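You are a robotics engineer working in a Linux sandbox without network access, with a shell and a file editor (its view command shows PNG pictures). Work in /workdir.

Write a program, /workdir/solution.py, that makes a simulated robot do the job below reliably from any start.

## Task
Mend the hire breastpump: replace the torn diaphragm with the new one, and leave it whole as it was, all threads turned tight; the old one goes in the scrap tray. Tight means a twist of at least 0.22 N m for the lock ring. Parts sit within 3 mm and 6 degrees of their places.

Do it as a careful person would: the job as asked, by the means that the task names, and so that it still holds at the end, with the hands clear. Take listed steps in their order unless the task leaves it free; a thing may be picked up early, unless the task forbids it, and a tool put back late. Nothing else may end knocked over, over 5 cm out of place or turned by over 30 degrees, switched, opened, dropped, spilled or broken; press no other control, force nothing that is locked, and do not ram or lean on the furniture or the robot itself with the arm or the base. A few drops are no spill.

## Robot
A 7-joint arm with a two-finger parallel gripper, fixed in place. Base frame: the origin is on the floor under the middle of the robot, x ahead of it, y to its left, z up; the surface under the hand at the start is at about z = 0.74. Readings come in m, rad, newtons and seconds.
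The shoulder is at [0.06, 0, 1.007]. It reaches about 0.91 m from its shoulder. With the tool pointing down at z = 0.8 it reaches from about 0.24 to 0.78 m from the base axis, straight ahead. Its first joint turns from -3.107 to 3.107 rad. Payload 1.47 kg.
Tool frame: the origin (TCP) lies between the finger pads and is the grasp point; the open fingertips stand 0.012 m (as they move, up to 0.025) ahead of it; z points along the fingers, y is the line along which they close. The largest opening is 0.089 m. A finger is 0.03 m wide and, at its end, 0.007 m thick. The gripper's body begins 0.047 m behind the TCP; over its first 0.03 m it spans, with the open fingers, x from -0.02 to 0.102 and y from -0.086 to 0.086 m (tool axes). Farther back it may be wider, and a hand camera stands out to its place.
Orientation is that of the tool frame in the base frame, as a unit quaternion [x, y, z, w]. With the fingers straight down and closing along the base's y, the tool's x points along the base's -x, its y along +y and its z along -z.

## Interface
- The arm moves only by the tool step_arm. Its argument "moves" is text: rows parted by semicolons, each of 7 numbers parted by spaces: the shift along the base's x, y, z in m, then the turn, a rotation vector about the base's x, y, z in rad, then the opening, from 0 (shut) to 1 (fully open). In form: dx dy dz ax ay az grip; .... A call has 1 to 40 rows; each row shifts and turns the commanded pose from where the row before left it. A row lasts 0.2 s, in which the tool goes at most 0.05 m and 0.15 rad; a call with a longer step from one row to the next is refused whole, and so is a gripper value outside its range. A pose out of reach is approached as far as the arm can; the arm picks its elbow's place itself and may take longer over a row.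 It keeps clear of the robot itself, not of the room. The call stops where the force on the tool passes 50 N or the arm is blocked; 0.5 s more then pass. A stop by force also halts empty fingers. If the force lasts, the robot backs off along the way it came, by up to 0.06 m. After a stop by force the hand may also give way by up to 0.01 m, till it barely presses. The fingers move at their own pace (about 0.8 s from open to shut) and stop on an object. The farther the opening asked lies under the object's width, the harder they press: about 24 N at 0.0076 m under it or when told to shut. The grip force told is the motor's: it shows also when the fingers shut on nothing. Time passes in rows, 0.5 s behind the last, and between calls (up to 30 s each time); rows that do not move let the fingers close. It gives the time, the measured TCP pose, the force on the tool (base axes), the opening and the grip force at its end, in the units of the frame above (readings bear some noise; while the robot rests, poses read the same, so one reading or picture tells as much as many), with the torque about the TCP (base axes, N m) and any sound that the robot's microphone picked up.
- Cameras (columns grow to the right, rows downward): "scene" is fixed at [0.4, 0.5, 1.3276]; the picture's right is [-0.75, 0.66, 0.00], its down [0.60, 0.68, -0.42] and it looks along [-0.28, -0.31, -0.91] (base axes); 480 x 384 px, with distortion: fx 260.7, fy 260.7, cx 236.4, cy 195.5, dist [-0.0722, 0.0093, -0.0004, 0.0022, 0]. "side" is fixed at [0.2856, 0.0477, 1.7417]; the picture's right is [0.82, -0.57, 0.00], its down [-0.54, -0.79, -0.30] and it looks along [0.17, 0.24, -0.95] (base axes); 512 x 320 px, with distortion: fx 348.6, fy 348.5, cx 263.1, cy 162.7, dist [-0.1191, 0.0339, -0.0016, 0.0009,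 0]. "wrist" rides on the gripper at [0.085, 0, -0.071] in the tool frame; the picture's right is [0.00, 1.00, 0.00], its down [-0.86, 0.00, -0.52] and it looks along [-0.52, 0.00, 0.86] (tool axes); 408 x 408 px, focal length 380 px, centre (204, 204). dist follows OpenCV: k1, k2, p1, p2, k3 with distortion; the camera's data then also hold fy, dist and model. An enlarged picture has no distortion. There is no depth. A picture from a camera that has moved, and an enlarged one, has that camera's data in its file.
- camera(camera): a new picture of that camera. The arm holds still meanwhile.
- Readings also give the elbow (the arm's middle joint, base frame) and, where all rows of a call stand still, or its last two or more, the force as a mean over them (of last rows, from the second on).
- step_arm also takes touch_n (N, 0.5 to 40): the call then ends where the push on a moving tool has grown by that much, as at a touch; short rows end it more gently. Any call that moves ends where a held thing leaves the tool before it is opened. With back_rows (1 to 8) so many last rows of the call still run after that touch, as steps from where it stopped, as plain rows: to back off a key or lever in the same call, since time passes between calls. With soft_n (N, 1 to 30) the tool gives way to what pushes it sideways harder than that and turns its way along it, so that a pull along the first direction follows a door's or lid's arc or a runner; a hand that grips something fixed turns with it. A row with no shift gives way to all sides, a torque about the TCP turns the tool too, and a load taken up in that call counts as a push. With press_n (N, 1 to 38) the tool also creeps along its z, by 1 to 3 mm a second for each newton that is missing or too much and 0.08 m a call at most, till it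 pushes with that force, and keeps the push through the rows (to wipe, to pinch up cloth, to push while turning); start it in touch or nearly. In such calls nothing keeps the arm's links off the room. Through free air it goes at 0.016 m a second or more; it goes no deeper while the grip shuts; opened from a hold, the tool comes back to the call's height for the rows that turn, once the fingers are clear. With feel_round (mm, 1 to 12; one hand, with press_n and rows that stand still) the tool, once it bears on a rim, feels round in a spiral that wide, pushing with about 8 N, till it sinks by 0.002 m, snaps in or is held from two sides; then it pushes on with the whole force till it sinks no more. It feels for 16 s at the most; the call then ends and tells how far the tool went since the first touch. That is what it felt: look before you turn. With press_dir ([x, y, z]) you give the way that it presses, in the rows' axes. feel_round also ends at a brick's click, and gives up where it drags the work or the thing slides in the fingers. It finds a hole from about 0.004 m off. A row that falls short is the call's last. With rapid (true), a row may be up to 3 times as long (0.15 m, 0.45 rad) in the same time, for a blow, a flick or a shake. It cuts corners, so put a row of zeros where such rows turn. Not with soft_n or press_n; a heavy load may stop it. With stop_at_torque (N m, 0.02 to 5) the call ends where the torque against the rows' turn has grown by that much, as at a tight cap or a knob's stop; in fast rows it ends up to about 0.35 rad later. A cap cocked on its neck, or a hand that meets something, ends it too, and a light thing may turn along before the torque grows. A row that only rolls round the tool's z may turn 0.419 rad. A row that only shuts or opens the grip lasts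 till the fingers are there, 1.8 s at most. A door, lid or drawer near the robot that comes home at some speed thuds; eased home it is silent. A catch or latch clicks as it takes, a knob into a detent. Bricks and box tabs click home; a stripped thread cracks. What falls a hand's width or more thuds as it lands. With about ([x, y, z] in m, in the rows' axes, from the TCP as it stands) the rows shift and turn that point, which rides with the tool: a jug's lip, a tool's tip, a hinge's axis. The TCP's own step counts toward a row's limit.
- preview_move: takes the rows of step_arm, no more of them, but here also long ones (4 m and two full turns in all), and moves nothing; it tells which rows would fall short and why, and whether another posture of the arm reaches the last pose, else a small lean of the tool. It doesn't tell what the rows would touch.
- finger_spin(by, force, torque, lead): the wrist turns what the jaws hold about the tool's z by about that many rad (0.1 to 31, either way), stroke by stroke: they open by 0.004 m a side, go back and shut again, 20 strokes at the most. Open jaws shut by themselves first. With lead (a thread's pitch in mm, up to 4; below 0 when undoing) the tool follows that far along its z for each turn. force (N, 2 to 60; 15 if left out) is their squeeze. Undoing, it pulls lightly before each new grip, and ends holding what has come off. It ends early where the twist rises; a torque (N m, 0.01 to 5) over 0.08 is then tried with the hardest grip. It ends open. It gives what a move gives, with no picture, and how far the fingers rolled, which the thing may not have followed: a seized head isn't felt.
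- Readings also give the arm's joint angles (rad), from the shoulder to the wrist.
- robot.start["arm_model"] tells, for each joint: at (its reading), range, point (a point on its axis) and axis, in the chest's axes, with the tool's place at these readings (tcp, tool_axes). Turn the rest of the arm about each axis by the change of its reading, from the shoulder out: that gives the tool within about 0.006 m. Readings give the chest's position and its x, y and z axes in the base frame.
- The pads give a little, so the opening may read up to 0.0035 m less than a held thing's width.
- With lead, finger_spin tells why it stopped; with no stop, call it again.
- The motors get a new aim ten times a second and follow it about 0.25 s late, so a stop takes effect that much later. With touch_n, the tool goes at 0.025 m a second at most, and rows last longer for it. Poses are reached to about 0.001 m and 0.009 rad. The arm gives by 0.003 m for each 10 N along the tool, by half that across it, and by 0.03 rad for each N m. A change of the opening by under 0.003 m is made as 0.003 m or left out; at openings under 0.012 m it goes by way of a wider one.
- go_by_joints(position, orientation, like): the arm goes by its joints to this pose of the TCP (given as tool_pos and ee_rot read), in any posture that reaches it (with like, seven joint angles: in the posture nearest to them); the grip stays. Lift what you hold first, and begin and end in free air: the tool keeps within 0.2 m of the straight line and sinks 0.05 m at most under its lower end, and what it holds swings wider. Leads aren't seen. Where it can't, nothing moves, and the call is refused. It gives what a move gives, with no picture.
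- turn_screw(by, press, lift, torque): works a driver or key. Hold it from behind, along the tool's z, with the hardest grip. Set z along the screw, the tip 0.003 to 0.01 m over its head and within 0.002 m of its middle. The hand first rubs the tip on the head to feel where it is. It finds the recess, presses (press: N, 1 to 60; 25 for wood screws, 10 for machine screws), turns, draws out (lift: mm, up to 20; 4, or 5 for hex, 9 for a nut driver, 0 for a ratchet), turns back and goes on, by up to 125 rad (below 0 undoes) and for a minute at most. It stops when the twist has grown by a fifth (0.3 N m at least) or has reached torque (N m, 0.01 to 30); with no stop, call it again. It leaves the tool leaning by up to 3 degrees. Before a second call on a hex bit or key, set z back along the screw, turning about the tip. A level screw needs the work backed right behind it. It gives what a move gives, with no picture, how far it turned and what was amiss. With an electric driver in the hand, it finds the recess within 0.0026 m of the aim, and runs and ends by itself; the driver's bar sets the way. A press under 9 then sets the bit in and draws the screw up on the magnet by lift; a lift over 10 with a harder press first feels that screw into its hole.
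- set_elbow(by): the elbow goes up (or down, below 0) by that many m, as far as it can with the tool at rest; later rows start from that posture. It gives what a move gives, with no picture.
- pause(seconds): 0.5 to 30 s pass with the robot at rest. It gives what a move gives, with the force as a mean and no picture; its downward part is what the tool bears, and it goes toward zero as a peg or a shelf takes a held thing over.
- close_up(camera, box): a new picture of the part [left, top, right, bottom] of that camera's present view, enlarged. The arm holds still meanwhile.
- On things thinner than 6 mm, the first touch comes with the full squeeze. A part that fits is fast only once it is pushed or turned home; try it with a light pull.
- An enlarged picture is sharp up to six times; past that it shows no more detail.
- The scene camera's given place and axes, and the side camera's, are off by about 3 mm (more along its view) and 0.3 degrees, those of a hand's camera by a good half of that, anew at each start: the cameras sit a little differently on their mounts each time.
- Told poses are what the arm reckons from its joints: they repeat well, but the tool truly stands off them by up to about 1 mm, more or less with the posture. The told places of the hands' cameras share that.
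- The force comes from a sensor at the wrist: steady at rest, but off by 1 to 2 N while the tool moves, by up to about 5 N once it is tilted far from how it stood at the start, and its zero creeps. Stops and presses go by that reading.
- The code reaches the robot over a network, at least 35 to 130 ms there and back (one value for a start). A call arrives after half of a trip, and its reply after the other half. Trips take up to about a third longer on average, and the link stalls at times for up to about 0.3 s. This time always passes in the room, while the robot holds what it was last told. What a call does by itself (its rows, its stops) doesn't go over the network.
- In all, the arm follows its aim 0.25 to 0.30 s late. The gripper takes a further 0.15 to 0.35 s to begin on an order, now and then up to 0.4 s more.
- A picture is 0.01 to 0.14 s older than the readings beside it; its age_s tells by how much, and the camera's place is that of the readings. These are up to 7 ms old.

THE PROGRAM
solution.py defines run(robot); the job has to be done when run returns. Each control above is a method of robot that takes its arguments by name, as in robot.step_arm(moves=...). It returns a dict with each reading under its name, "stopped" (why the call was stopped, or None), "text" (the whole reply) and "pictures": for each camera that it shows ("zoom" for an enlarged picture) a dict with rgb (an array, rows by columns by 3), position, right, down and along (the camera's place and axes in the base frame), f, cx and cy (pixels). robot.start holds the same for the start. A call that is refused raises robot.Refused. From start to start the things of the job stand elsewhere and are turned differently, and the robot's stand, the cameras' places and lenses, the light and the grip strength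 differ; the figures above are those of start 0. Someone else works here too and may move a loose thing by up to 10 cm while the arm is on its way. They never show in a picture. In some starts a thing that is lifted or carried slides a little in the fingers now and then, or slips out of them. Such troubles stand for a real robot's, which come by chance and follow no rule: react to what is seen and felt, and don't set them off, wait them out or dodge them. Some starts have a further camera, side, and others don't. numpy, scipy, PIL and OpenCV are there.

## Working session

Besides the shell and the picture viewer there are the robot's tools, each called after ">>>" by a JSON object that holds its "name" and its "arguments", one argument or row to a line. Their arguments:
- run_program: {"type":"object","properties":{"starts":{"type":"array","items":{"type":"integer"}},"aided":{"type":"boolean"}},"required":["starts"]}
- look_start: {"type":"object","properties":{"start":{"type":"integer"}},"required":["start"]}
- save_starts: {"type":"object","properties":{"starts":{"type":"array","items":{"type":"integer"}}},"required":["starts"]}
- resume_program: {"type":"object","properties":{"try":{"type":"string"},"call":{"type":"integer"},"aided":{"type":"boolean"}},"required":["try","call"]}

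Start 0 reads:
time: 0.0
tool_pos: [0.1943, 0.3684, 1.0082]
ee_rot: [0.001, 1.0, -0.001, 0.0]
contact_force: [0.0, 0.1, 0.2]
wrist_torque: [-0.02, 0.0, 0.0]
gripper_width: 0.0888
grip_force: 0.2
joint angles: [1.239, -0.283, -0.016, 2.213, -0.005, 1.213, -1.913]
elbow: [0.0511, -0.03, 1.3031]
chest position: [0.0001, -0.0003, 1.0069]
chest axes: [[1.0, -0.0002, 0.0], [0.0002, 1.0, 0.0], [0.0, 0.0, 1.0]]
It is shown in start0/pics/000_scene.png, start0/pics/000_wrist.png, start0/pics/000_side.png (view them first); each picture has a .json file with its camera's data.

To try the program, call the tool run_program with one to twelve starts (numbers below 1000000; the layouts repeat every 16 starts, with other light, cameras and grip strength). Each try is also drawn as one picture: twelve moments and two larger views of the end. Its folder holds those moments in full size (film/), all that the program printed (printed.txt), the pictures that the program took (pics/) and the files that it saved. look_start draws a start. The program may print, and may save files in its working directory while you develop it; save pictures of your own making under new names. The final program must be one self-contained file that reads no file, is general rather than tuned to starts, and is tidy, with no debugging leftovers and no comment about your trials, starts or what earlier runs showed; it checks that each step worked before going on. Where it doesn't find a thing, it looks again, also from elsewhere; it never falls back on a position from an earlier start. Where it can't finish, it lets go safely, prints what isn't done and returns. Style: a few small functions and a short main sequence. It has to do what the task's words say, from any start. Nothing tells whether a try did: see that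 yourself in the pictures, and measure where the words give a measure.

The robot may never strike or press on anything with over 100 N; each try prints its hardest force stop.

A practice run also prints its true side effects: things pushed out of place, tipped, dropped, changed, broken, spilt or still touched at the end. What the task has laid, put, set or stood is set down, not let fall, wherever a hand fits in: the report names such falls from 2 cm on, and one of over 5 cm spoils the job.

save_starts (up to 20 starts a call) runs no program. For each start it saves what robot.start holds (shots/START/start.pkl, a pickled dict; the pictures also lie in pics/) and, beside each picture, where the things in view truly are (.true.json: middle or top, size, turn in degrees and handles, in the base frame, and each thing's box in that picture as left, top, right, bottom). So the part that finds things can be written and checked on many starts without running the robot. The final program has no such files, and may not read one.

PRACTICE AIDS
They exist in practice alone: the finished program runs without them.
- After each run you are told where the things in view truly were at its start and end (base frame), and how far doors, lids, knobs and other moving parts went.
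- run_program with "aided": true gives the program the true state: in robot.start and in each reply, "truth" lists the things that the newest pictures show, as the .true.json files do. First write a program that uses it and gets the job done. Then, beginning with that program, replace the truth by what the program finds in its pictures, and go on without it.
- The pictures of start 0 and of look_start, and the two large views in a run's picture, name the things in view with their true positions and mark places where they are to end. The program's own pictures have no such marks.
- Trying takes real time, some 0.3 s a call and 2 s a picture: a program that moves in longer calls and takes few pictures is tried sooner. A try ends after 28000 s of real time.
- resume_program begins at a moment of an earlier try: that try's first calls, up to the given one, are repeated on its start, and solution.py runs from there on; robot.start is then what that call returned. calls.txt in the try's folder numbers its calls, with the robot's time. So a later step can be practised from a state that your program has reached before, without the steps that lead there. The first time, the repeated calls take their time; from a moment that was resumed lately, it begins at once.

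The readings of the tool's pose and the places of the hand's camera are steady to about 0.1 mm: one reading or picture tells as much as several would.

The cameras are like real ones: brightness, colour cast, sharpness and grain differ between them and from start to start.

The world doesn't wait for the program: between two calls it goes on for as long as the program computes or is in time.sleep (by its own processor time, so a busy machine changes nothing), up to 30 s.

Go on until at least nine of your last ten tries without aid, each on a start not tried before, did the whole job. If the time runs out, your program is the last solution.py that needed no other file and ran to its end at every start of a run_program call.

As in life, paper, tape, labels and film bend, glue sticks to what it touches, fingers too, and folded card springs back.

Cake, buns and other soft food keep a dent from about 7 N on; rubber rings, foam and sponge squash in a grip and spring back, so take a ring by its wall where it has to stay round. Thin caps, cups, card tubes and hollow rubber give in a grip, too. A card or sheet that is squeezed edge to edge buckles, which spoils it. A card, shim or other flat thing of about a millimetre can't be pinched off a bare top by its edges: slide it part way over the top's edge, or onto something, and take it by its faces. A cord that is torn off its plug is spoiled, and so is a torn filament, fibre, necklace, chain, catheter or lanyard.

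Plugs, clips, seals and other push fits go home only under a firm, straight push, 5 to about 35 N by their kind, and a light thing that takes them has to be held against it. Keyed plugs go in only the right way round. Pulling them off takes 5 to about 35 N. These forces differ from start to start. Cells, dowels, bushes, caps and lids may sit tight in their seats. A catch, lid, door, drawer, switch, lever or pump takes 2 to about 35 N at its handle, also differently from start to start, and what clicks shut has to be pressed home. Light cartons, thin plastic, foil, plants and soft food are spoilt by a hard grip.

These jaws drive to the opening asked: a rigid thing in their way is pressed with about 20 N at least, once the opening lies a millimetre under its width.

```bash
cd /workdir; ls -laR . | head -50; cat start0/pics/*.json
```

```text
.:
total 16
drwxr-xr-x  4 agent agent 4096 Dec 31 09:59 .
drwxr-xr-x 22 root  root  4096 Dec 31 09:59 ..
drwxr-xr-x  2 agent agent 4096 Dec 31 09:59 pics
drwxr-xr-x  3 agent agent 4096 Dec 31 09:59 start0

./pics:
total 8
drwxr-xr-x 2 agent agent 4096 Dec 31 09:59 .
drwxr-xr-x 4 agent agent 4096 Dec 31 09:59 ..

./start0:
total 12
drwxr-xr-x 3 agent agent 4096 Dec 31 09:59 .
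drwxr-xr-x 4 agent agent 4096 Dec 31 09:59 ..
drwxr-xr-x 2 agent agent 4096 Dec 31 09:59 pics

./start0/pics:
total 688
drwxr-xr-x 2 agent agent   4096 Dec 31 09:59 .
drwxr-xr-x 3 agent agent   4096 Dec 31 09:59 ..
-rw-r--r-- 1 agent agent    271 Jan  1  1970 000_scene.json
-rw-r--r-- 1 agent agent 219255 Jan  1  1970 000_scene.png
-rw-r--r-- 1 agent agent    276 Jan  1  1970 000_side.json
-rw-r--r-- 1 agent agent 270855 Jan  1  1970 000_side.png
-rw-r--r-- 1 agent agent    197 Jan  1  1970 000_wrist.json
-rw-r--r-- 1 agent agent 185652 Jan  1  1970 000_wrist.png
{"position": [0.4, 0.5, 1.3276], "right": [-0.7478, 0.6639, 0.0], "down": [0.6033, 0.6796, -0.4173], "along": [-0.2771, -0.3121, -0.9088], "f": 260.7, "cx": 236.4, "cy": 195.5, "fy": 260.7, "dist": [-0.0722, 0.0093, -0.0004, 0.0022, 0], "model": "radial", "age_s": 0.036}{"position": [0.2856, 0.0477, 1.7417], "right": [0.8247, -0.5656, 0.0], "down": [-0.5402, -0.7876, -0.2965], "along": [0.1677, 0.2445, -0.955], "f": 348.6, "cx": 263.1, "cy": 162.7, "fy": 348.5, "dist": [-0.1191, 0.0339, -0.0016, 0.0009, 0], "model": "radial", "age_s": 0.033}{"position": [0.1084, 0.3689, 1.0786], "right": [0.0011, 1.0, -0.0015], "down": [0.8556, -0.0003, 0.5177], "along": [0.5177, -0.0018, -0.8556], "f": 380.2, "cx": 204.0, "cy": 204.0, "age_s": 0.034}
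```

View /workdir/start0/pics/000_scene.png

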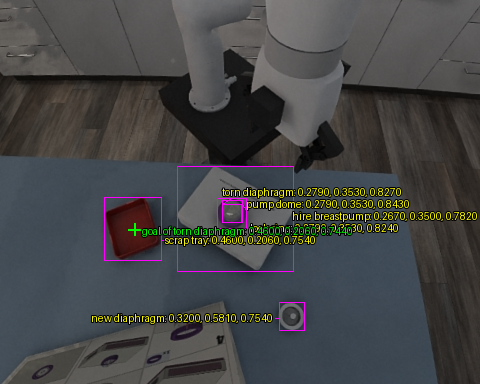

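View /workdir/start0/pics/000_wrist.png

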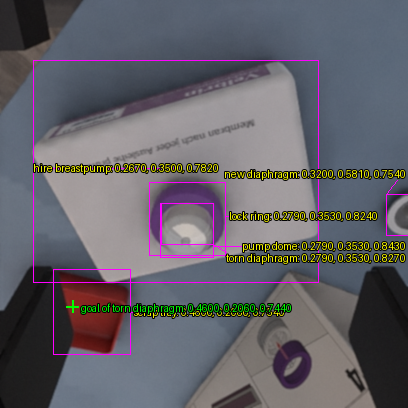

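View /workdir/start0/pics/000_side.png

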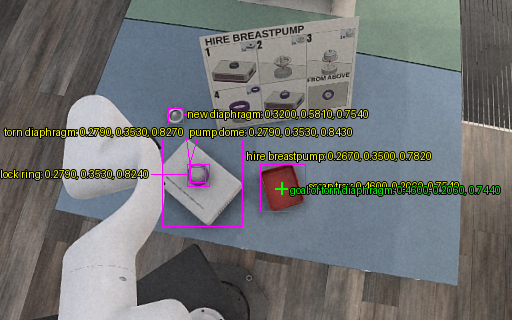

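>>> {"name": "save_starts", "arguments": {
  "starts": [0,1,2,3,4,5,6,7,8,9,10,11,12,13,14,15]
}}

```text
shots/0: start.pkl, pics/000_scene.true.json, pics/000_wrist.true.json, pics/000_side.true.json
shots/1: start.pkl, pics/000_scene.true.json, pics/000_wrist.true.json, pics/000_side.true.json
shots/2: start.pkl, pics/000_scene.true.json, pics/000_wrist.true.json, pics/000_side.true.json
shots/3: start.pkl, pics/000_scene.true.json, pics/000_wrist.true.json, pics/000_side.true.json
shots/4: start.pkl, pics/000_scene.true.json, pics/000_wrist.true.json, pics/000_side.true.json
shots/5: start.pkl, pics/000_scene.true.json, pics/000_wrist.true.json, pics/000_side.true.json
shots/6: start.pkl, pics/000_scene.true.json, pics/000_wrist.true.json, pics/000_side.true.json
shots/7: start.pkl, pics/000_scene.true.json, pics/000_wrist.true.json, pics/000_side.true.json
shots/8: start.pkl, pics/000_scene.true.json, pics/000_wrist.true.json, pics/000_side.true.json
shots/9: start.pkl, pics/000_scene.true.json, pics/000_wrist.true.json, pics/000_side.true.json
shots/10: start.pkl, pics/000_scene.true.json, pics/000_wrist.true.json, pics/000_side.true.json
shots/11: start.pkl, pics/000_scene.true.json, pics/000_wrist.true.json, pics/000_side.true.json
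shots/12: start.pkl, pics/000_scene.true.json, pics/000_wrist.true.json, pics/000_side.true.json
shots/13: start.pkl, pics/000_scene.true.json, pics/000_wrist.true.json, pics/000_side.true.json
shots/14: start.pkl, pics/000_scene.true.json, pics/000_wrist.true.json, pics/000_side.true.json
shots/15: start.pkl, pics/000_scene.true.json, pics/000_wrist.true.json, pics/000_side.true.json
```

```bash
cd /workdir; ls -R shots | head -40; cat shots/0/pics/*.true.json; nproc; free -g; python3 -V
```

```text
shots:
0
1
10
11
12
13
14
15
2
3
4
5
6
7
8
9

shots/0:
pics
start.pkl

shots/0/pics:
000_scene.json
000_scene.png
000_scene.true.json
000_side.json
000_side.png
000_side.true.json
000_wrist.json
000_wrist.png
000_wrist.true.json

shots/1:
pics
start.pkl

shots/1/pics:
000_scene.json
000_scene.png
{"time_s": 0.0, "things": [{"name": "hire breastpump", "centre": [0.267, 0.35, 0.782], "size": [0.21, 0.15, 0.084], "yaw": -74.0, "tilt": 0, "foot_top_z": [0.74, 0.824], "box": [177, 166, 293, 271]}, {"name": "new diaphragm", "centre": [0.32, 0.581, 0.754], "size": [0.052, 0.052, 0.029], "yaw": -122.0, "tilt": 0, "foot_top_z": [0.74, 0.769], "box": [279, 302, 304, 330]}, {"name": "pump dome", "centre": [0.279, 0.353, 0.843], "size": [0.052, 0.052, 0.034], "yaw": -74.0, "tilt": 0, "foot_top_z": [0.826, 0.86], "box": [222, 200, 242, 222]}, {"name": "lock ring", "centre": [0.279, 0.353, 0.824], "size": [0.06, 0.06, 0.017], "yaw": -74.0, "tilt": 0, "foot_top_z": [0.816, 0.833], "box": [217, 198, 246, 228]}, {"name": "torn diaphragm", "centre": [0.279, 0.353, 0.827], "size": [0.052, 0.052, 0.029], "yaw": -74.0, "tilt": 0, "foot_top_z": [0.813, 0.842], "box": [222, 204, 241, 222]}, {"name": "scrap", "top": [0.46, 0.206, 0.744], "size": [0.114, 0.094], "yaw": 72.0}, {"name": "scrap tray",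 "centre": [0.46, 0.206, 0.754], "size": [0.12, 0.1, 0.028], "yaw": 72.0, "tilt": 0, "foot_top_z": [0.74, 0.768], "box": [104, 197, 161, 260]}]}{"time_s": 0.0, "things": [{"name": "hire breastpump", "centre": [0.267, 0.35, 0.782], "size": [0.21, 0.15, 0.084], "yaw": -74.0, "tilt": 0, "foot_top_z": [0.74, 0.824], "box": [162, 139, 242, 226]}, {"name": "new diaphragm", "centre": [0.32, 0.581, 0.754], "size": [0.052, 0.052, 0.029], "yaw": -122.0, "tilt": 0, "foot_top_z": [0.74, 0.769], "box": [168, 108, 183, 123]}, {"name": "pump dome", "centre": [0.279, 0.353, 0.843], "size": [0.052, 0.052, 0.034], "yaw": -74.0, "tilt": 0, "foot_top_z": [0.826, 0.86], "box": [189, 165, 205, 182]}, {"name": "lock ring", "centre": [0.279, 0.353, 0.824], "size": [0.06, 0.06, 0.017], "yaw": -74.0, "tilt": 0, "foot_top_z": [0.816, 0.833], "box": [187, 164, 209, 186]}, {"name": "torn diaphragm", "centre": [0.279, 0.353, 0.827], "size": [0.052, 0.052, 0.029], "yaw": -74.0, "tilt": 0, "foot_top_z": [0.813, 0.842], "box": [190, 167, 205, 182]}, {"name": "scrap", "top": [0.46, 0.206, 0.744], "size": [0.114, 0.094], "yaw": 72.0}, {"name": "scrap tray", "centre": [0.46, 0.206, 0.754], "size": [0.12, 0.1, 0.028], "yaw": 72.0, "tilt": 0, "foot_top_z": [0.74, 0.768], "box": [260, 164, 305, 211]}]}{"time_s": 0.0, "things": [{"name": "hire breastpump", "centre": [0.267, 0.35, 0.782], "size": [0.21, 0.15, 0.084], "yaw": -74.0, "tilt": 0, "foot_top_z": [0.74, 0.824], "box": [33, 60, 318, 282]}, {"name": "new diaphragm", "centre": [0.32, 0.581, 0.754], "size": [0.052, 0.052, 0.029], "yaw": -122.0, "tilt": 0, "foot_top_z": [0.74, 0.769], "box": [386, 194, 408, 235]}, {"name": "pump dome", "centre": [0.279, 0.353, 0.843], "size": [0.052, 0.052, 0.034], "yaw": -74.0, "tilt": 0, "foot_top_z": [0.826, 0.86], "box":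 [160, 203, 213, 257]}, {"name": "lock ring", "centre": [0.279, 0.353, 0.824], "size": [0.06, 0.06, 0.017], "yaw": -74.0, "tilt": 0, "foot_top_z": [0.816, 0.833], "box": [149, 182, 225, 255]}, {"name": "torn diaphragm", "centre": [0.279, 0.353, 0.827], "size": [0.052, 0.052, 0.029], "yaw": -74.0, "tilt": 0, "foot_top_z": [0.813, 0.842], "box": [161, 203, 213, 244]}, {"name": "scrap", "top": [0.46, 0.206, 0.744], "size": [0.114, 0.094], "yaw": 72.0}, {"name": "scrap tray", "centre": [0.46, 0.206, 0.754], "size": [0.12, 0.1, 0.028], "yaw": 72.0, "tilt": 0, "foot_top_z": [0.74, 0.768], "box": [53, 269, 130, 354]}]}2
               total        used        free      shared  buff/cache   available
Mem:               3           0           3           0           0           3
Swap:              0           0           0
Python 3.13.15
```

```bash
cd /workdir; cat > dump.py <<'E'
import json,pickle,glob,numpy as np,sys
for s in range(16):
    st=pickle.load(open(f'shots/{s}/start.pkl','rb'))
    print('==',s,st['tool_pos'],st['ee_rot'],[(k,v['rgb'].shape,np.round(v['position'],2).tolist(),v['f']) for k,v in st['pictures'].items()])
    th={}
    for f in glob.glob(f'shots/{s}/pics/*.true.json'):
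        for t in json.load(open(f))['things']: th[t['name']]=t
    for n,t in sorted(th.items()):
        print('   ',n,t.get('centre',t.get('top')),t['size'],t['yaw'],t.get('tilt'),t.get('foot_top_z'))
st=pickle.load(open(f'shots/0/start.pkl','rb'))
for k,v in st.items():
    if k!='pictures': print(k,v)
E
python3 dump.py
python3 -c "
from PIL import Image
import pickle
for cam in ['scene','wrist']:
    M=Image.new('RGB',(4*480,4*400))
    for s in range(16):
        im=Image.fromarray(pickle.load(open(f'shots/{s}/start.pkl','rb'))['pictures'][cam]['rgb']); im.thumbnail((480,400))
        M.paste(im,(s%4*480,s//4*400))
    M.save(f'pics/m_{cam}.png')
"
```

```text
== 0 [0.1943, 0.3684, 1.0082] [0.001, 1.0, -0.001, 0.0] [('scene', (384, 480, 3), [0.4, 0.5, 1.33], 260.7), ('wrist', (408, 408, 3), [0.11, 0.37, 1.08], 380.2), ('side', (320, 512, 3), [0.29, 0.05, 1.74], 348.6)]
    hire breastpump [0.267, 0.35, 0.782] [0.21, 0.15, 0.084] -74.0 0 [0.74, 0.824]
    lock ring [0.279, 0.353, 0.824] [0.06, 0.06, 0.017] -74.0 0 [0.816, 0.833]
    new diaphragm [0.32, 0.581, 0.754] [0.052, 0.052, 0.029] -122.0 0 [0.74, 0.769]
    pump dome [0.279, 0.353, 0.843] [0.052, 0.052, 0.034] -74.0 0 [0.826, 0.86]
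    scrap [0.46, 0.206, 0.744] [0.114, 0.094] 72.0 None None
    scrap tray [0.46, 0.206, 0.754] [0.12, 0.1, 0.028] 72.0 0 [0.74, 0.768]
    torn diaphragm [0.279, 0.353, 0.827] [0.052, 0.052, 0.029] -74.0 0 [0.813, 0.842]
== 1 [0.0512, 0.3997, 1.0738] [0.001, 1.0, 0.0, 0.0] [('scene', (384, 480, 3), [0.4, 0.5, 1.33], 224.3), ('wrist', (408, 408, 3), [-0.03, 0.4, 1.14], 380.2), ('side', (320, 512, 3), [0.08, 0.08, 1.76], 395.4)]
    hire breastpump [0.337, 0.351, 0.782] [0.21, 0.15, 0.084] -80.0 0 [0.74, 0.824]
    lock ring [0.348, 0.353, 0.824] [0.06, 0.06, 0.017] -80.0 0 [0.816, 0.833]
    new diaphragm [0.138, 0.738, 0.754] [0.052, 0.052, 0.029] -32.0 0 [0.74, 0.769]
    pump dome [0.348, 0.353, 0.843] [0.052, 0.052, 0.034] -80.0 0 [0.826, 0.86]
    scrap [0.608, 0.24, 0.744] [0.114, 0.094] -45.0 None None
    torn diaphragm [0.348, 0.353, 0.827] [0.052, 0.052, 0.029] -80.0 0 [0.813, 0.842]
== 2 [0.4275, 0.1926, 1.0883] [0.003, 1.0, -0.001, 0.001] [('scene', (384, 480, 3), [0.22, 0.65, 1.33], 233.5), ('wrist', (408, 408, 3), [0.34, 0.19, 1.16], 380.2), ('side', (320, 512, 3), [0.18, 0.27, 1.77], 261.2)]
    hire breastpump [0.438, 0.241, 0.782] [0.21, 0.15, 0.084] -17.0 0 [0.74, 0.824]
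    lock ring [0.442, 0.253, 0.824] [0.06, 0.06, 0.017] -17.0 0 [0.816, 0.833]
    new diaphragm [0.186, 0.479, 0.754] [0.052, 0.052, 0.029] -67.0 0 [0.74, 0.769]
    pump dome [0.442, 0.252, 0.843] [0.052, 0.052, 0.034] -17.0 0 [0.826, 0.86]
    scrap [0.714, 0.205, 0.744] [0.114, 0.094] -45.0 None None
    scrap tray [0.714, 0.205, 0.754] [0.12, 0.1, 0.028] -45.0 0 [0.74, 0.768]
    torn diaphragm [0.442, 0.252, 0.827] [0.052, 0.052, 0.029] -17.0 0 [0.813, 0.842]
== 3 [0.4153, -0.2044, 1.0205] [0.0, 1.0, 0.0, 0.0] [('scene', (384, 480, 3), [0.4, 0.65, 1.33], 225.2), ('wrist', (408, 408, 3), [0.33, -0.2, 1.09], 380.2), ('side', (320, 512, 3), [-0.02, -0.07, 2.06], 395.4)]
    hire breastpump [0.345, 0.097, 0.782] [0.21, 0.15, 0.084] -80.0 0 [0.74, 0.824]
    leaflet [0.687, -0.005, 0.873] [0.42, 0.193, 0.265] -89.0 0 [0.74, 1.005]
    lock ring [0.357, 0.099, 0.824] [0.06, 0.06, 0.017] -80.0 0 [0.816, 0.833]
    new diaphragm [0.532, 0.05, 0.754] [0.052, 0.052, 0.029] -98.0 0 [0.74, 0.769]
    pump dome [0.357, 0.099, 0.843] [0.052, 0.052, 0.034] -80.0 0 [0.826, 0.86]
    scrap [0.55, -0.31, 0.744] [0.114, 0.094] -90.0 None None
    scrap tray [0.55, -0.31, 0.754] [0.12, 0.1, 0.028] -90.0 0 [0.74, 0.768]
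    torn diaphragm [0.357, 0.099, 0.827] [0.052, 0.052, 0.029] -80.0 0 [0.813, 0.842]
== 4 [0.4212, 0.328, 1.0343] [0.0, 1.0, 0.0, 0.0] [('scene', (384, 480, 3), [0.4, 0.65, 1.33], 250.2), ('wrist', (408, 408, 3), [0.34, 0.33, 1.1], 380.2), ('side', (320, 512, 3), [0.39, 0.45, 1.73], 310.4)]
    hire breastpump [0.451, 0.474, 0.782] [0.21, 0.15, 0.084] -43.0 0 [0.74, 0.824]
    lock ring [0.459, 0.483, 0.824] [0.06, 0.06, 0.017] -43.0 0 [0.816, 0.833]
    new diaphragm [0.334, 0.605, 0.754] [0.052, 0.052, 0.029] 147.0 0 [0.74, 0.769]
    pump dome [0.459, 0.482, 0.843] [0.052, 0.052, 0.034] -43.0 0 [0.826, 0.86]
    scrap [0.75, 0.311, 0.744] [0.114, 0.094] -45.0 None None
    scrap tray [0.75, 0.311, 0.754] [0.12, 0.1, 0.028] -45.0 0 [0.74, 0.768]
    torn diaphragm [0.459, 0.483, 0.827] [0.052, 0.052, 0.029] -43.0 0 [0.813, 0.842]
== 5 [0.4406, -0.3023, 1.0067] [0.0, 1.0, -0.001, 0.001] [('scene', (384, 480, 3), [0.05, 0.5, 1.49], 220.0), ('wrist', (408, 408, 3), [0.35, -0.3, 1.08], 380.2), ('side', (320, 512, 3), [0.66, 0.07, 1.87], 308.7)]
    hire breastpump [0.505, 0.099, 0.782] [0.21, 0.15, 0.084] -134.0 0 [0.74, 0.824]
    lock ring [0.514, 0.09, 0.824] [0.06, 0.06, 0.017] -134.0 0 [0.816, 0.833]
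    new diaphragm [0.819, 0.355, 0.754] [0.052, 0.052, 0.029] 142.0 0 [0.74, 0.769]
    pump dome [0.514, 0.09, 0.843] [0.052, 0.052, 0.034] -134.0 0 [0.826, 0.86]
    scrap [0.65, -0.26, 0.744] [0.114, 0.094] -90.0 None None
    scrap tray [0.65, -0.26, 0.754] [0.12, 0.1, 0.028] -90.0 0 [0.74, 0.768]
    torn diaphragm [0.514, 0.09, 0.827] [0.052, 0.052, 0.029] -134.0 0 [0.813, 0.842]
== 6 [0.1323, 0.3861, 1.0971] [0.0, 1.0, 0.0, 0.0] [('scene', (384, 480, 3), [0.22, 0.65, 1.33], 192.7), ('wrist', (408, 408, 3), [0.05, 0.39, 1.17], 380.2), ('side', (320, 512, 3), [0.24, 0.12, 1.7], 390.3)]
    hire breastpump [0.412, 0.397, 0.782] [0.21, 0.15, 0.084] -19.0 0 [0.74, 0.824]
    lock ring [0.416, 0.409, 0.824] [0.06, 0.06, 0.017] -19.0 0 [0.816, 0.833]
    new diaphragm [0.287, 0.692, 0.754] [0.052, 0.052, 0.029] -91.0 0 [0.74, 0.769]
    pump dome [0.416, 0.409, 0.843] [0.052, 0.052, 0.034] -19.0 0 [0.826, 0.86]
    scrap [0.679, 0.311, 0.744] [0.114, 0.094] -45.0 None None
    torn diaphragm [0.416, 0.409, 0.827] [0.052, 0.052, 0.029] -19.0 0 [0.813, 0.842]
== 7 [0.4003, 0.3537, 1.0579] [0.001, 1.0, 0.0, 0.0] [('scene', (384, 480, 3), [0.22, -0.5, 1.33], 236.4), ('wrist', (408, 408, 3), [0.31, 0.35, 1.13], 380.2), ('side', (320, 512, 3), [0.47, -0.23, 1.83], 264.4)]
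    hire breastpump [0.44, 0.005, 0.782] [0.21, 0.15, 0.084] -33.0 0 [0.74, 0.824]
    lock ring [0.446, 0.015, 0.824] [0.06, 0.06, 0.017] -33.0 0 [0.816, 0.833]
    new diaphragm [0.729, 0.263, 0.754] [0.052, 0.052, 0.029] -160.0 0 [0.74, 0.769]
    pump dome [0.446, 0.015, 0.843] [0.052, 0.052, 0.034] -33.0 0 [0.826, 0.86]
    scrap [0.55, -0.36, 0.744] [0.114, 0.094] -90.0 None None
    torn diaphragm [0.446, 0.015, 0.827] [0.052, 0.052, 0.029] -33.0 0 [0.813, 0.842]
== 8 [0.3116, 0.3877, 1.1129] [0.0, 1.0, 0.0, 0.0] [('scene', (384, 480, 3), [0.4, -0.5, 1.49], 227.2), ('wrist', (408, 408, 3), [0.23, 0.39, 1.18], 380.2), ('side', (320, 512, 3), [0.47, -0.27, 2.0], 395.4)]
    hire breastpump [0.476, 0.207, 0.782] [0.21, 0.15, 0.084] -54.0 0 [0.74, 0.824]
    lock ring [0.486, 0.214, 0.824] [0.06, 0.06, 0.017] -54.0 0 [0.816, 0.833]
    new diaphragm [0.278, 0.381, 0.754] [0.052, 0.052, 0.029] 11.0 0 [0.74, 0.769]
    pump dome [0.486, 0.214, 0.843] [0.052, 0.052, 0.034] -54.0 0 [0.826, 0.86]
    scrap [0.714, 0.134, 0.744] [0.114, 0.094] -45.0 None None
    torn diaphragm [0.486, 0.214, 0.827] [0.052, 0.052, 0.029] -54.0 0 [0.813, 0.842]
== 9 [0.3758, 0.111, 1.0719] [0.0, 1.0, 0.0, 0.0] [('scene', (384, 480, 3), [0.05, 0.65, 1.49], 254.9), ('wrist', (408, 408, 3), [0.29, 0.11, 1.14], 380.2), ('side', (320, 512, 3), [-0.07, 0.14, 2.03], 395.4)]
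    hire breastpump [0.364, 0.21, 0.782] [0.21, 0.15, 0.084] -35.0 0 [0.74, 0.824]
    lock ring [0.371, 0.22, 0.824] [0.06, 0.06, 0.017] -35.0 0 [0.816, 0.833]
    new diaphragm [0.304, 0.441, 0.754] [0.052, 0.052, 0.029] 43.0 0 [0.74, 0.769]
    pump dome [0.371, 0.22, 0.843] [0.052, 0.052, 0.034] -35.0 0 [0.826, 0.86]
    scrap [0.679, 0.17, 0.744] [0.114, 0.094] -45.0 None None
    scrap tray [0.679, 0.17, 0.754] [0.12, 0.1, 0.028] -45.0 0 [0.74, 0.768]
    torn diaphragm [0.371, 0.22, 0.827] [0.052, 0.052, 0.029] -35.0 0 [0.813, 0.842]
== 10 [0.4966, 0.0642, 1.0428] [0.0, 1.0, 0.0, 0.001] [('scene', (384, 480, 3), [0.22, 0.65, 1.33], 225.1), ('wrist', (408, 408, 3), [0.41, 0.06, 1.11], 380.2), ('side', (320, 512, 3), [0.33, -0.14, 2.06], 395.4)]
    hire breastpump [0.478, 0.221, 0.782] [0.21, 0.15, 0.084] -21.0 0 [0.74, 0.824]
    lock ring [0.482, 0.233, 0.824] [0.06, 0.06, 0.017] -21.0 0 [0.816, 0.833]
    new diaphragm [0.343, 0.395, 0.754] [0.052, 0.052, 0.029] -33.0 0 [0.74, 0.769]
    pump dome [0.482, 0.233, 0.843] [0.052, 0.052, 0.034] -21.0 0 [0.826, 0.86]
    scrap [0.75, 0.17, 0.744] [0.114, 0.094] -45.0 None None
    scrap tray [0.75, 0.17, 0.754] [0.12, 0.1, 0.028] -45.0 0 [0.74, 0.768]
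    torn diaphragm [0.482, 0.233, 0.827] [0.052, 0.052, 0.029] -21.0 0 [0.813, 0.842]
== 11 [0.1369, 0.3572, 1.0708] [0.0, 1.0, 0.0, 0.0] [('scene', (384, 480, 3), [0.05, 0.65, 1.33], 269.7), ('wrist', (408, 408, 3), [0.05, 0.36, 1.14], 380.2), ('side', (320, 512, 3), [0.35, 0.14, 1.76], 394.7)]
    hire breastpump [0.438, 0.317, 0.782] [0.21, 0.15, 0.084] 10.0 0 [0.74, 0.824]
    lock ring [0.436, 0.328, 0.824] [0.06, 0.06, 0.017] 10.0 0 [0.816, 0.833]
    new diaphragm [0.381, 0.577, 0.754] [0.052, 0.052, 0.029] -101.0 0 [0.74, 0.769]
    pump dome [0.436, 0.328, 0.843] [0.052, 0.052, 0.034] 10.0 0 [0.826, 0.86]
    scrap [0.714, 0.205, 0.744] [0.114, 0.094] -45.0 None None
    torn diaphragm [0.436, 0.328, 0.827] [0.052, 0.052, 0.029] 10.0 0 [0.813, 0.842]
== 12 [0.4616, -0.0141, 1.0273] [0.001, 1.0, -0.002, 0.002] [('scene', (384, 480, 3), [0.4, 0.5, 1.49], 249.2), ('wrist', (408, 408, 3), [0.38, -0.01, 1.1], 380.2), ('side', (320, 512, 3), [0.47, 0.11, 1.74], 395.4)]
    hire breastpump [0.551, 0.359, 0.782] [0.21, 0.15, 0.084] -9.0 0 [0.74, 0.824]
    lock ring [0.553, 0.371, 0.824] [0.06, 0.06, 0.017] -9.0 0 [0.816, 0.833]
    new diaphragm [0.431, 0.517, 0.754] [0.052, 0.052, 0.029] 98.0 0 [0.74, 0.769]
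    pump dome [0.553, 0.371, 0.843] [0.052, 0.052, 0.034] -9.0 0 [0.826, 0.86]
    scrap [0.82, 0.24, 0.744] [0.114, 0.094] -45.0 None None
    torn diaphragm [0.553, 0.371, 0.827] [0.052, 0.052, 0.029] -9.0 0 [0.813, 0.842]
== 13 [0.14, 0.4703, 1.0424] [0.0, 1.0, 0.001, 0.0] [('scene', (384, 480, 3), [0.4, 0.5, 1.49], 210.5), ('wrist', (408, 408, 3), [0.06, 0.47, 1.11], 380.2), ('side', (320, 512, 3), [0.3, 0.21, 1.72], 395.4)]
    hire breastpump [0.448, 0.42, 0.782] [0.21, 0.15, 0.084] -26.0 0 [0.74, 0.824]
    lock ring [0.454, 0.43, 0.824] [0.06, 0.06, 0.017] -26.0 0 [0.816, 0.833]
    new diaphragm [0.318, 0.564, 0.754] [0.052, 0.052, 0.029] -171.0 0 [0.74, 0.769]
    pump dome [0.454, 0.43, 0.843] [0.052, 0.052, 0.034] -26.0 0 [0.826, 0.86]
    scrap [0.714, 0.276, 0.744] [0.114, 0.094] -45.0 None None
    torn diaphragm [0.454, 0.43, 0.827] [0.052, 0.052, 0.029] -26.0 0 [0.813, 0.842]
== 14 [0.4985, 0.0837, 1.0251] [0.0, 1.0, 0.0, 0.0] [('scene', (384, 480, 3), [0.22, 0.5, 1.33], 253.3), ('wrist', (408, 408, 3), [0.41, 0.08, 1.1], 380.2), ('side', (320, 512, 3), [0.36, 0.13, 1.71], 362.7)]
    hire breastpump [0.543, 0.245, 0.782] [0.21, 0.15, 0.084] -2.0 0 [0.74, 0.824]
    lock ring [0.543, 0.257, 0.824] [0.06, 0.06, 0.017] -2.0 0 [0.816, 0.833]
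    new diaphragm [0.414, 0.471, 0.754] [0.052, 0.052, 0.029] 132.0 0 [0.74, 0.769]
    pump dome [0.543, 0.257, 0.843] [0.052, 0.052, 0.034] -2.0 0 [0.826, 0.86]
    scrap [0.82, 0.17, 0.744] [0.114, 0.094] -45.0 None None
    scrap tray [0.82, 0.17, 0.754] [0.12, 0.1, 0.028] -45.0 0 [0.74, 0.768]
    torn diaphragm [0.543, 0.257, 0.827] [0.052, 0.052, 0.029] -2.0 0 [0.813, 0.842]
== 15 [0.1438, 0.3955, 1.0804] [0.0, 1.0, -0.001, 0.0] [('scene', (384, 480, 3), [0.4, 0.65, 1.49], 230.7), ('wrist', (408, 408, 3), [0.06, 0.4, 1.15], 380.2), ('side', (320, 512, 3), [0.28, 0.04, 1.72], 368.8)]
    hire breastpump [0.44, 0.285, 0.782] [0.21, 0.15, 0.084] -54.0 0 [0.74, 0.824]
    lock ring [0.45, 0.292, 0.824] [0.06, 0.06, 0.017] -54.0 0 [0.816, 0.833]
    new diaphragm [0.304, 0.493, 0.754] [0.052, 0.052, 0.029] 69.0 0 [0.74, 0.769]
    pump dome [0.45, 0.292, 0.843] [0.052, 0.052, 0.034] -54.0 0 [0.826, 0.86]
    scrap [0.785, 0.205, 0.744] [0.114, 0.094] -45.0 None None
    torn diaphragm [0.45, 0.292, 0.827] [0.052, 0.052, 0.029] -54.0 0 [0.813, 0.842]
stopped None
text time: 0.0
tool_pos: [0.1943, 0.3684, 1.0082]
ee_rot: [0.001, 1.0, -0.001, 0.0]
contact_force: [0.0, 0.1, 0.2]
wrist_torque: [-0.02, 0.0, 0.0]
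gripper_width: 0.0888
grip_force: 0.2
joint angles: [1.239, -0.283, -0.016, 2.213, -0.005, 1.213, -1.913]
elbow: [0.0511, -0.03, 1.3031]
chest position: [0.0001, -0.0003, 1.0069]
chest axes: [[1.0, -0.0002, 0.0], [0.0002, 1.0, 0.0], [0.0, 0.0, 1.0]]
time 0.0
tool_pos [0.1943, 0.3684, 1.0082]
ee_rot [0.001, 1.0, -0.001, 0.0]
contact_force [0.0, 0.1, 0.2]
wrist_torque [-0.02, 0.0, 0.0]
gripper_width 0.0888
grip_force 0.2
joint angles [1.239, -0.283, -0.016, 2.213, -0.005, 1.213, -1.913]
elbow [0.0511, -0.03, 1.3031]
chest position [0.0001, -0.0003, 1.0069]
chest axes [[1.0, -0.0002, 0.0], [0.0002, 1.0, 0.0], [0.0, 0.0, 1.0]]
arm_model {'at': [1.23918, -0.28274, -0.01501, 2.21238, -0.00576, 1.21335, -1.91323], 'range': [[-3.05433, 3.05433], [-2.02458, 2.05949], [-3.05433, 3.05433], [-0.05236, 3.15905], [-3.05433, 3.05433], [-1.65806, 3.10669], [-3.05433, 3.05433]], 'point': [[0.06, 0.0, 0.0], [0.06, 0.0, 0.0], [0.0334, -0.0773, 0.2814], [0.0505, -0.0299, 0.296], [0.1684, 0.2975, 0.2483], [0.1684, 0.2975, 0.2483], [0.1941, 0.3688, 0.1512]], 'axis': [[0.0, 0.0, 1.0], [-0.9455, 0.3256, 0.0], [-0.0909, -0.2638, 0.9603], [-0.9407, 0.3392, 0.0042], [0.3162, 0.8813, -0.3512], [-0.9414, 0.3373, -0.0012], [0.0006, -0.0018, -1.0]], 'slides': [False, False, False, False, False, False, False], 'tcp': [0.1942, 0.3686, 0.0014], 'tool_axes': [[-1.0, 0.0016, -0.0006], [0.0016, 1.0, -0.0018], [0.0006, -0.0018, -1.0]]}
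```

View /workdir/pics/m_scene.png

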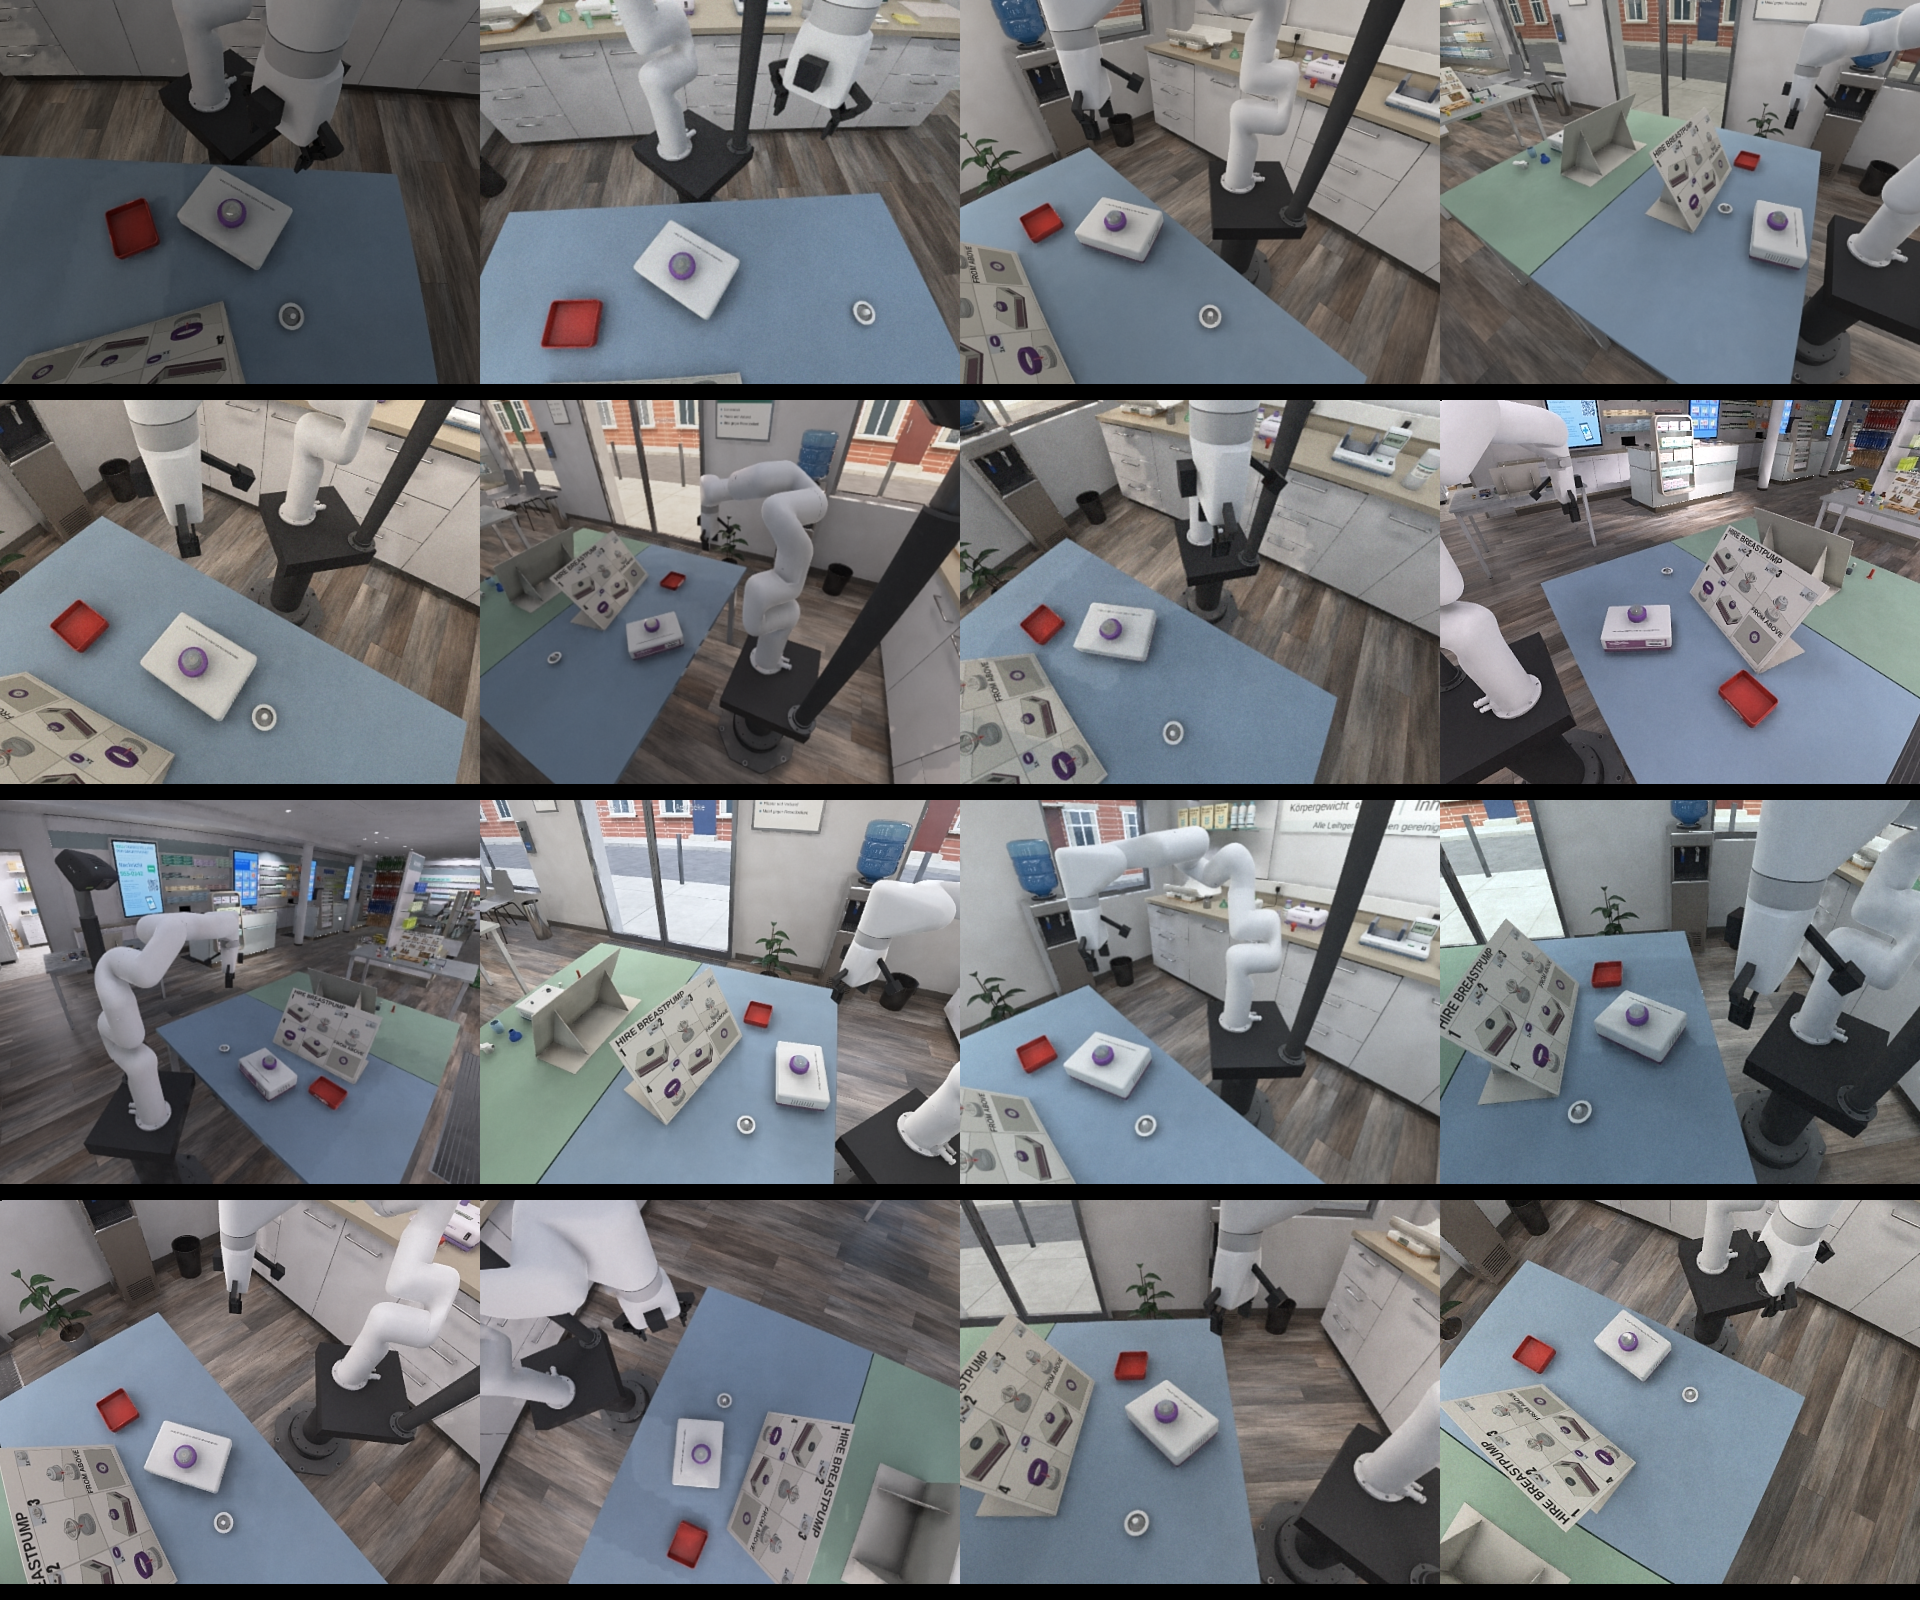

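View /workdir/pics/m_wrist.png

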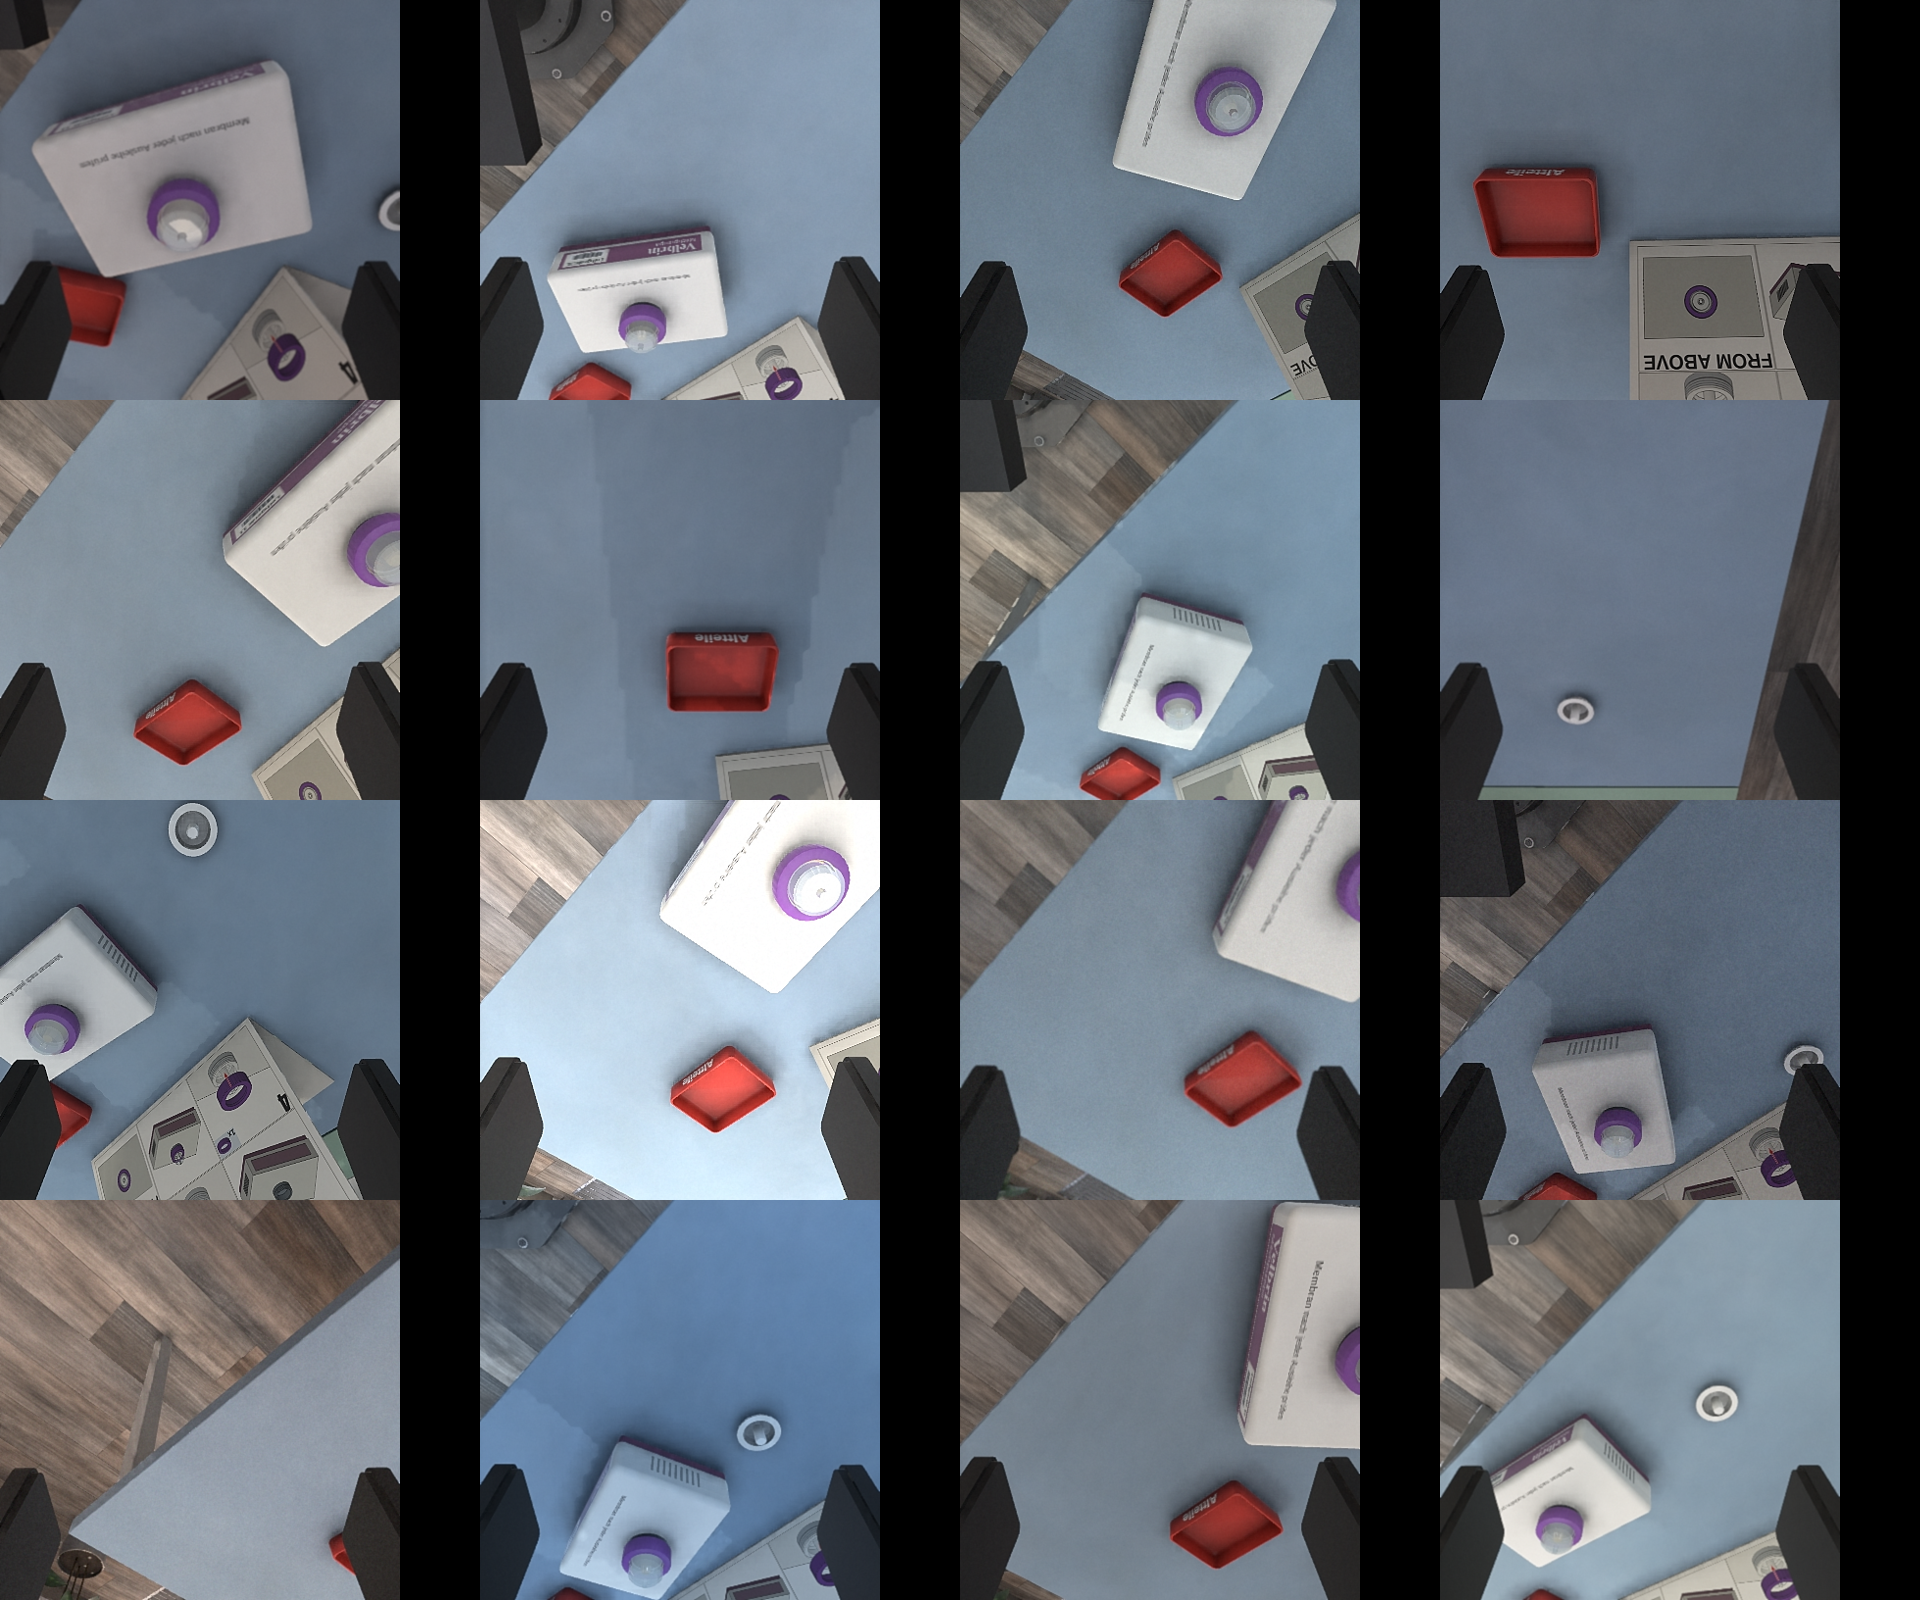

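```bash
cd /workdir; cat > solution.py <<'E'
import numpy as np
from scipy.spatial.transform import Rotation as R
from PIL import Image
def run(robot):
    r=robot.start
    print(r.get('truth'))
    def go(p,rot=None,g=1):
        nonlocal r
        d=np.array(p)-r['tool_pos']; a=np.zeros(3) if rot is None else (rot*R.from_quat(r['ee_rot']).inv()).as_rotvec()
        n=int(max(np.linalg.norm(d)/0.04,np.linalg.norm(a)/0.12))+1
        r=robot.step_arm(moves=';'.join([' '.join('%.5f'%v for v in [*d/n,*a/n,g])]*n)); print(r['text'], list(r.keys()), list(r['pictures']))
    robot.close_up(camera='side',box=[195,10,365,140])
    robot.close_up(camera='side',box=[200,30,290,95])
    robot.close_up(camera='side',box=[260,25,360,95])
    robot.close_up(camera='side',box=[210,80,310,135])
    go([0.279,0.353,0.91])
    q=robot.close_up(camera='wrist',box=[104,40,304,240]); print(q['text'],{k:v for k,v in q['pictures']['zoom'].items() if k!='rgb'},q['pictures']['zoom']['rgb'].shape)
    D=R.from_quat([0,1,0,0])
    go([0.279,0.353,0.92],R.from_rotvec([0,-0.6,0])*D)
    go([0.245,0.353,0.875],R.from_rotvec([0,-0.6,0])*D)
    robot.close_up(camera='wrist',box=[104,80,304,280])
    go([0.26,0.353,0.95],D)
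    go([0.3,0.581,0.95],D)
    go([0.32,0.581,0.82],D)
    robot.close_up(camera='wrist',box=[104,40,304,240])
    go([0.29,0.581,0.82],R.from_rotvec([0,-0.6,0])*D)
    go([0.28,0.581,0.785],R.from_rotvec([0,-0.6,0])*D)
    robot.close_up(camera='wrist',box=[104,80,304,280])
E
```

```text
(no output)
```

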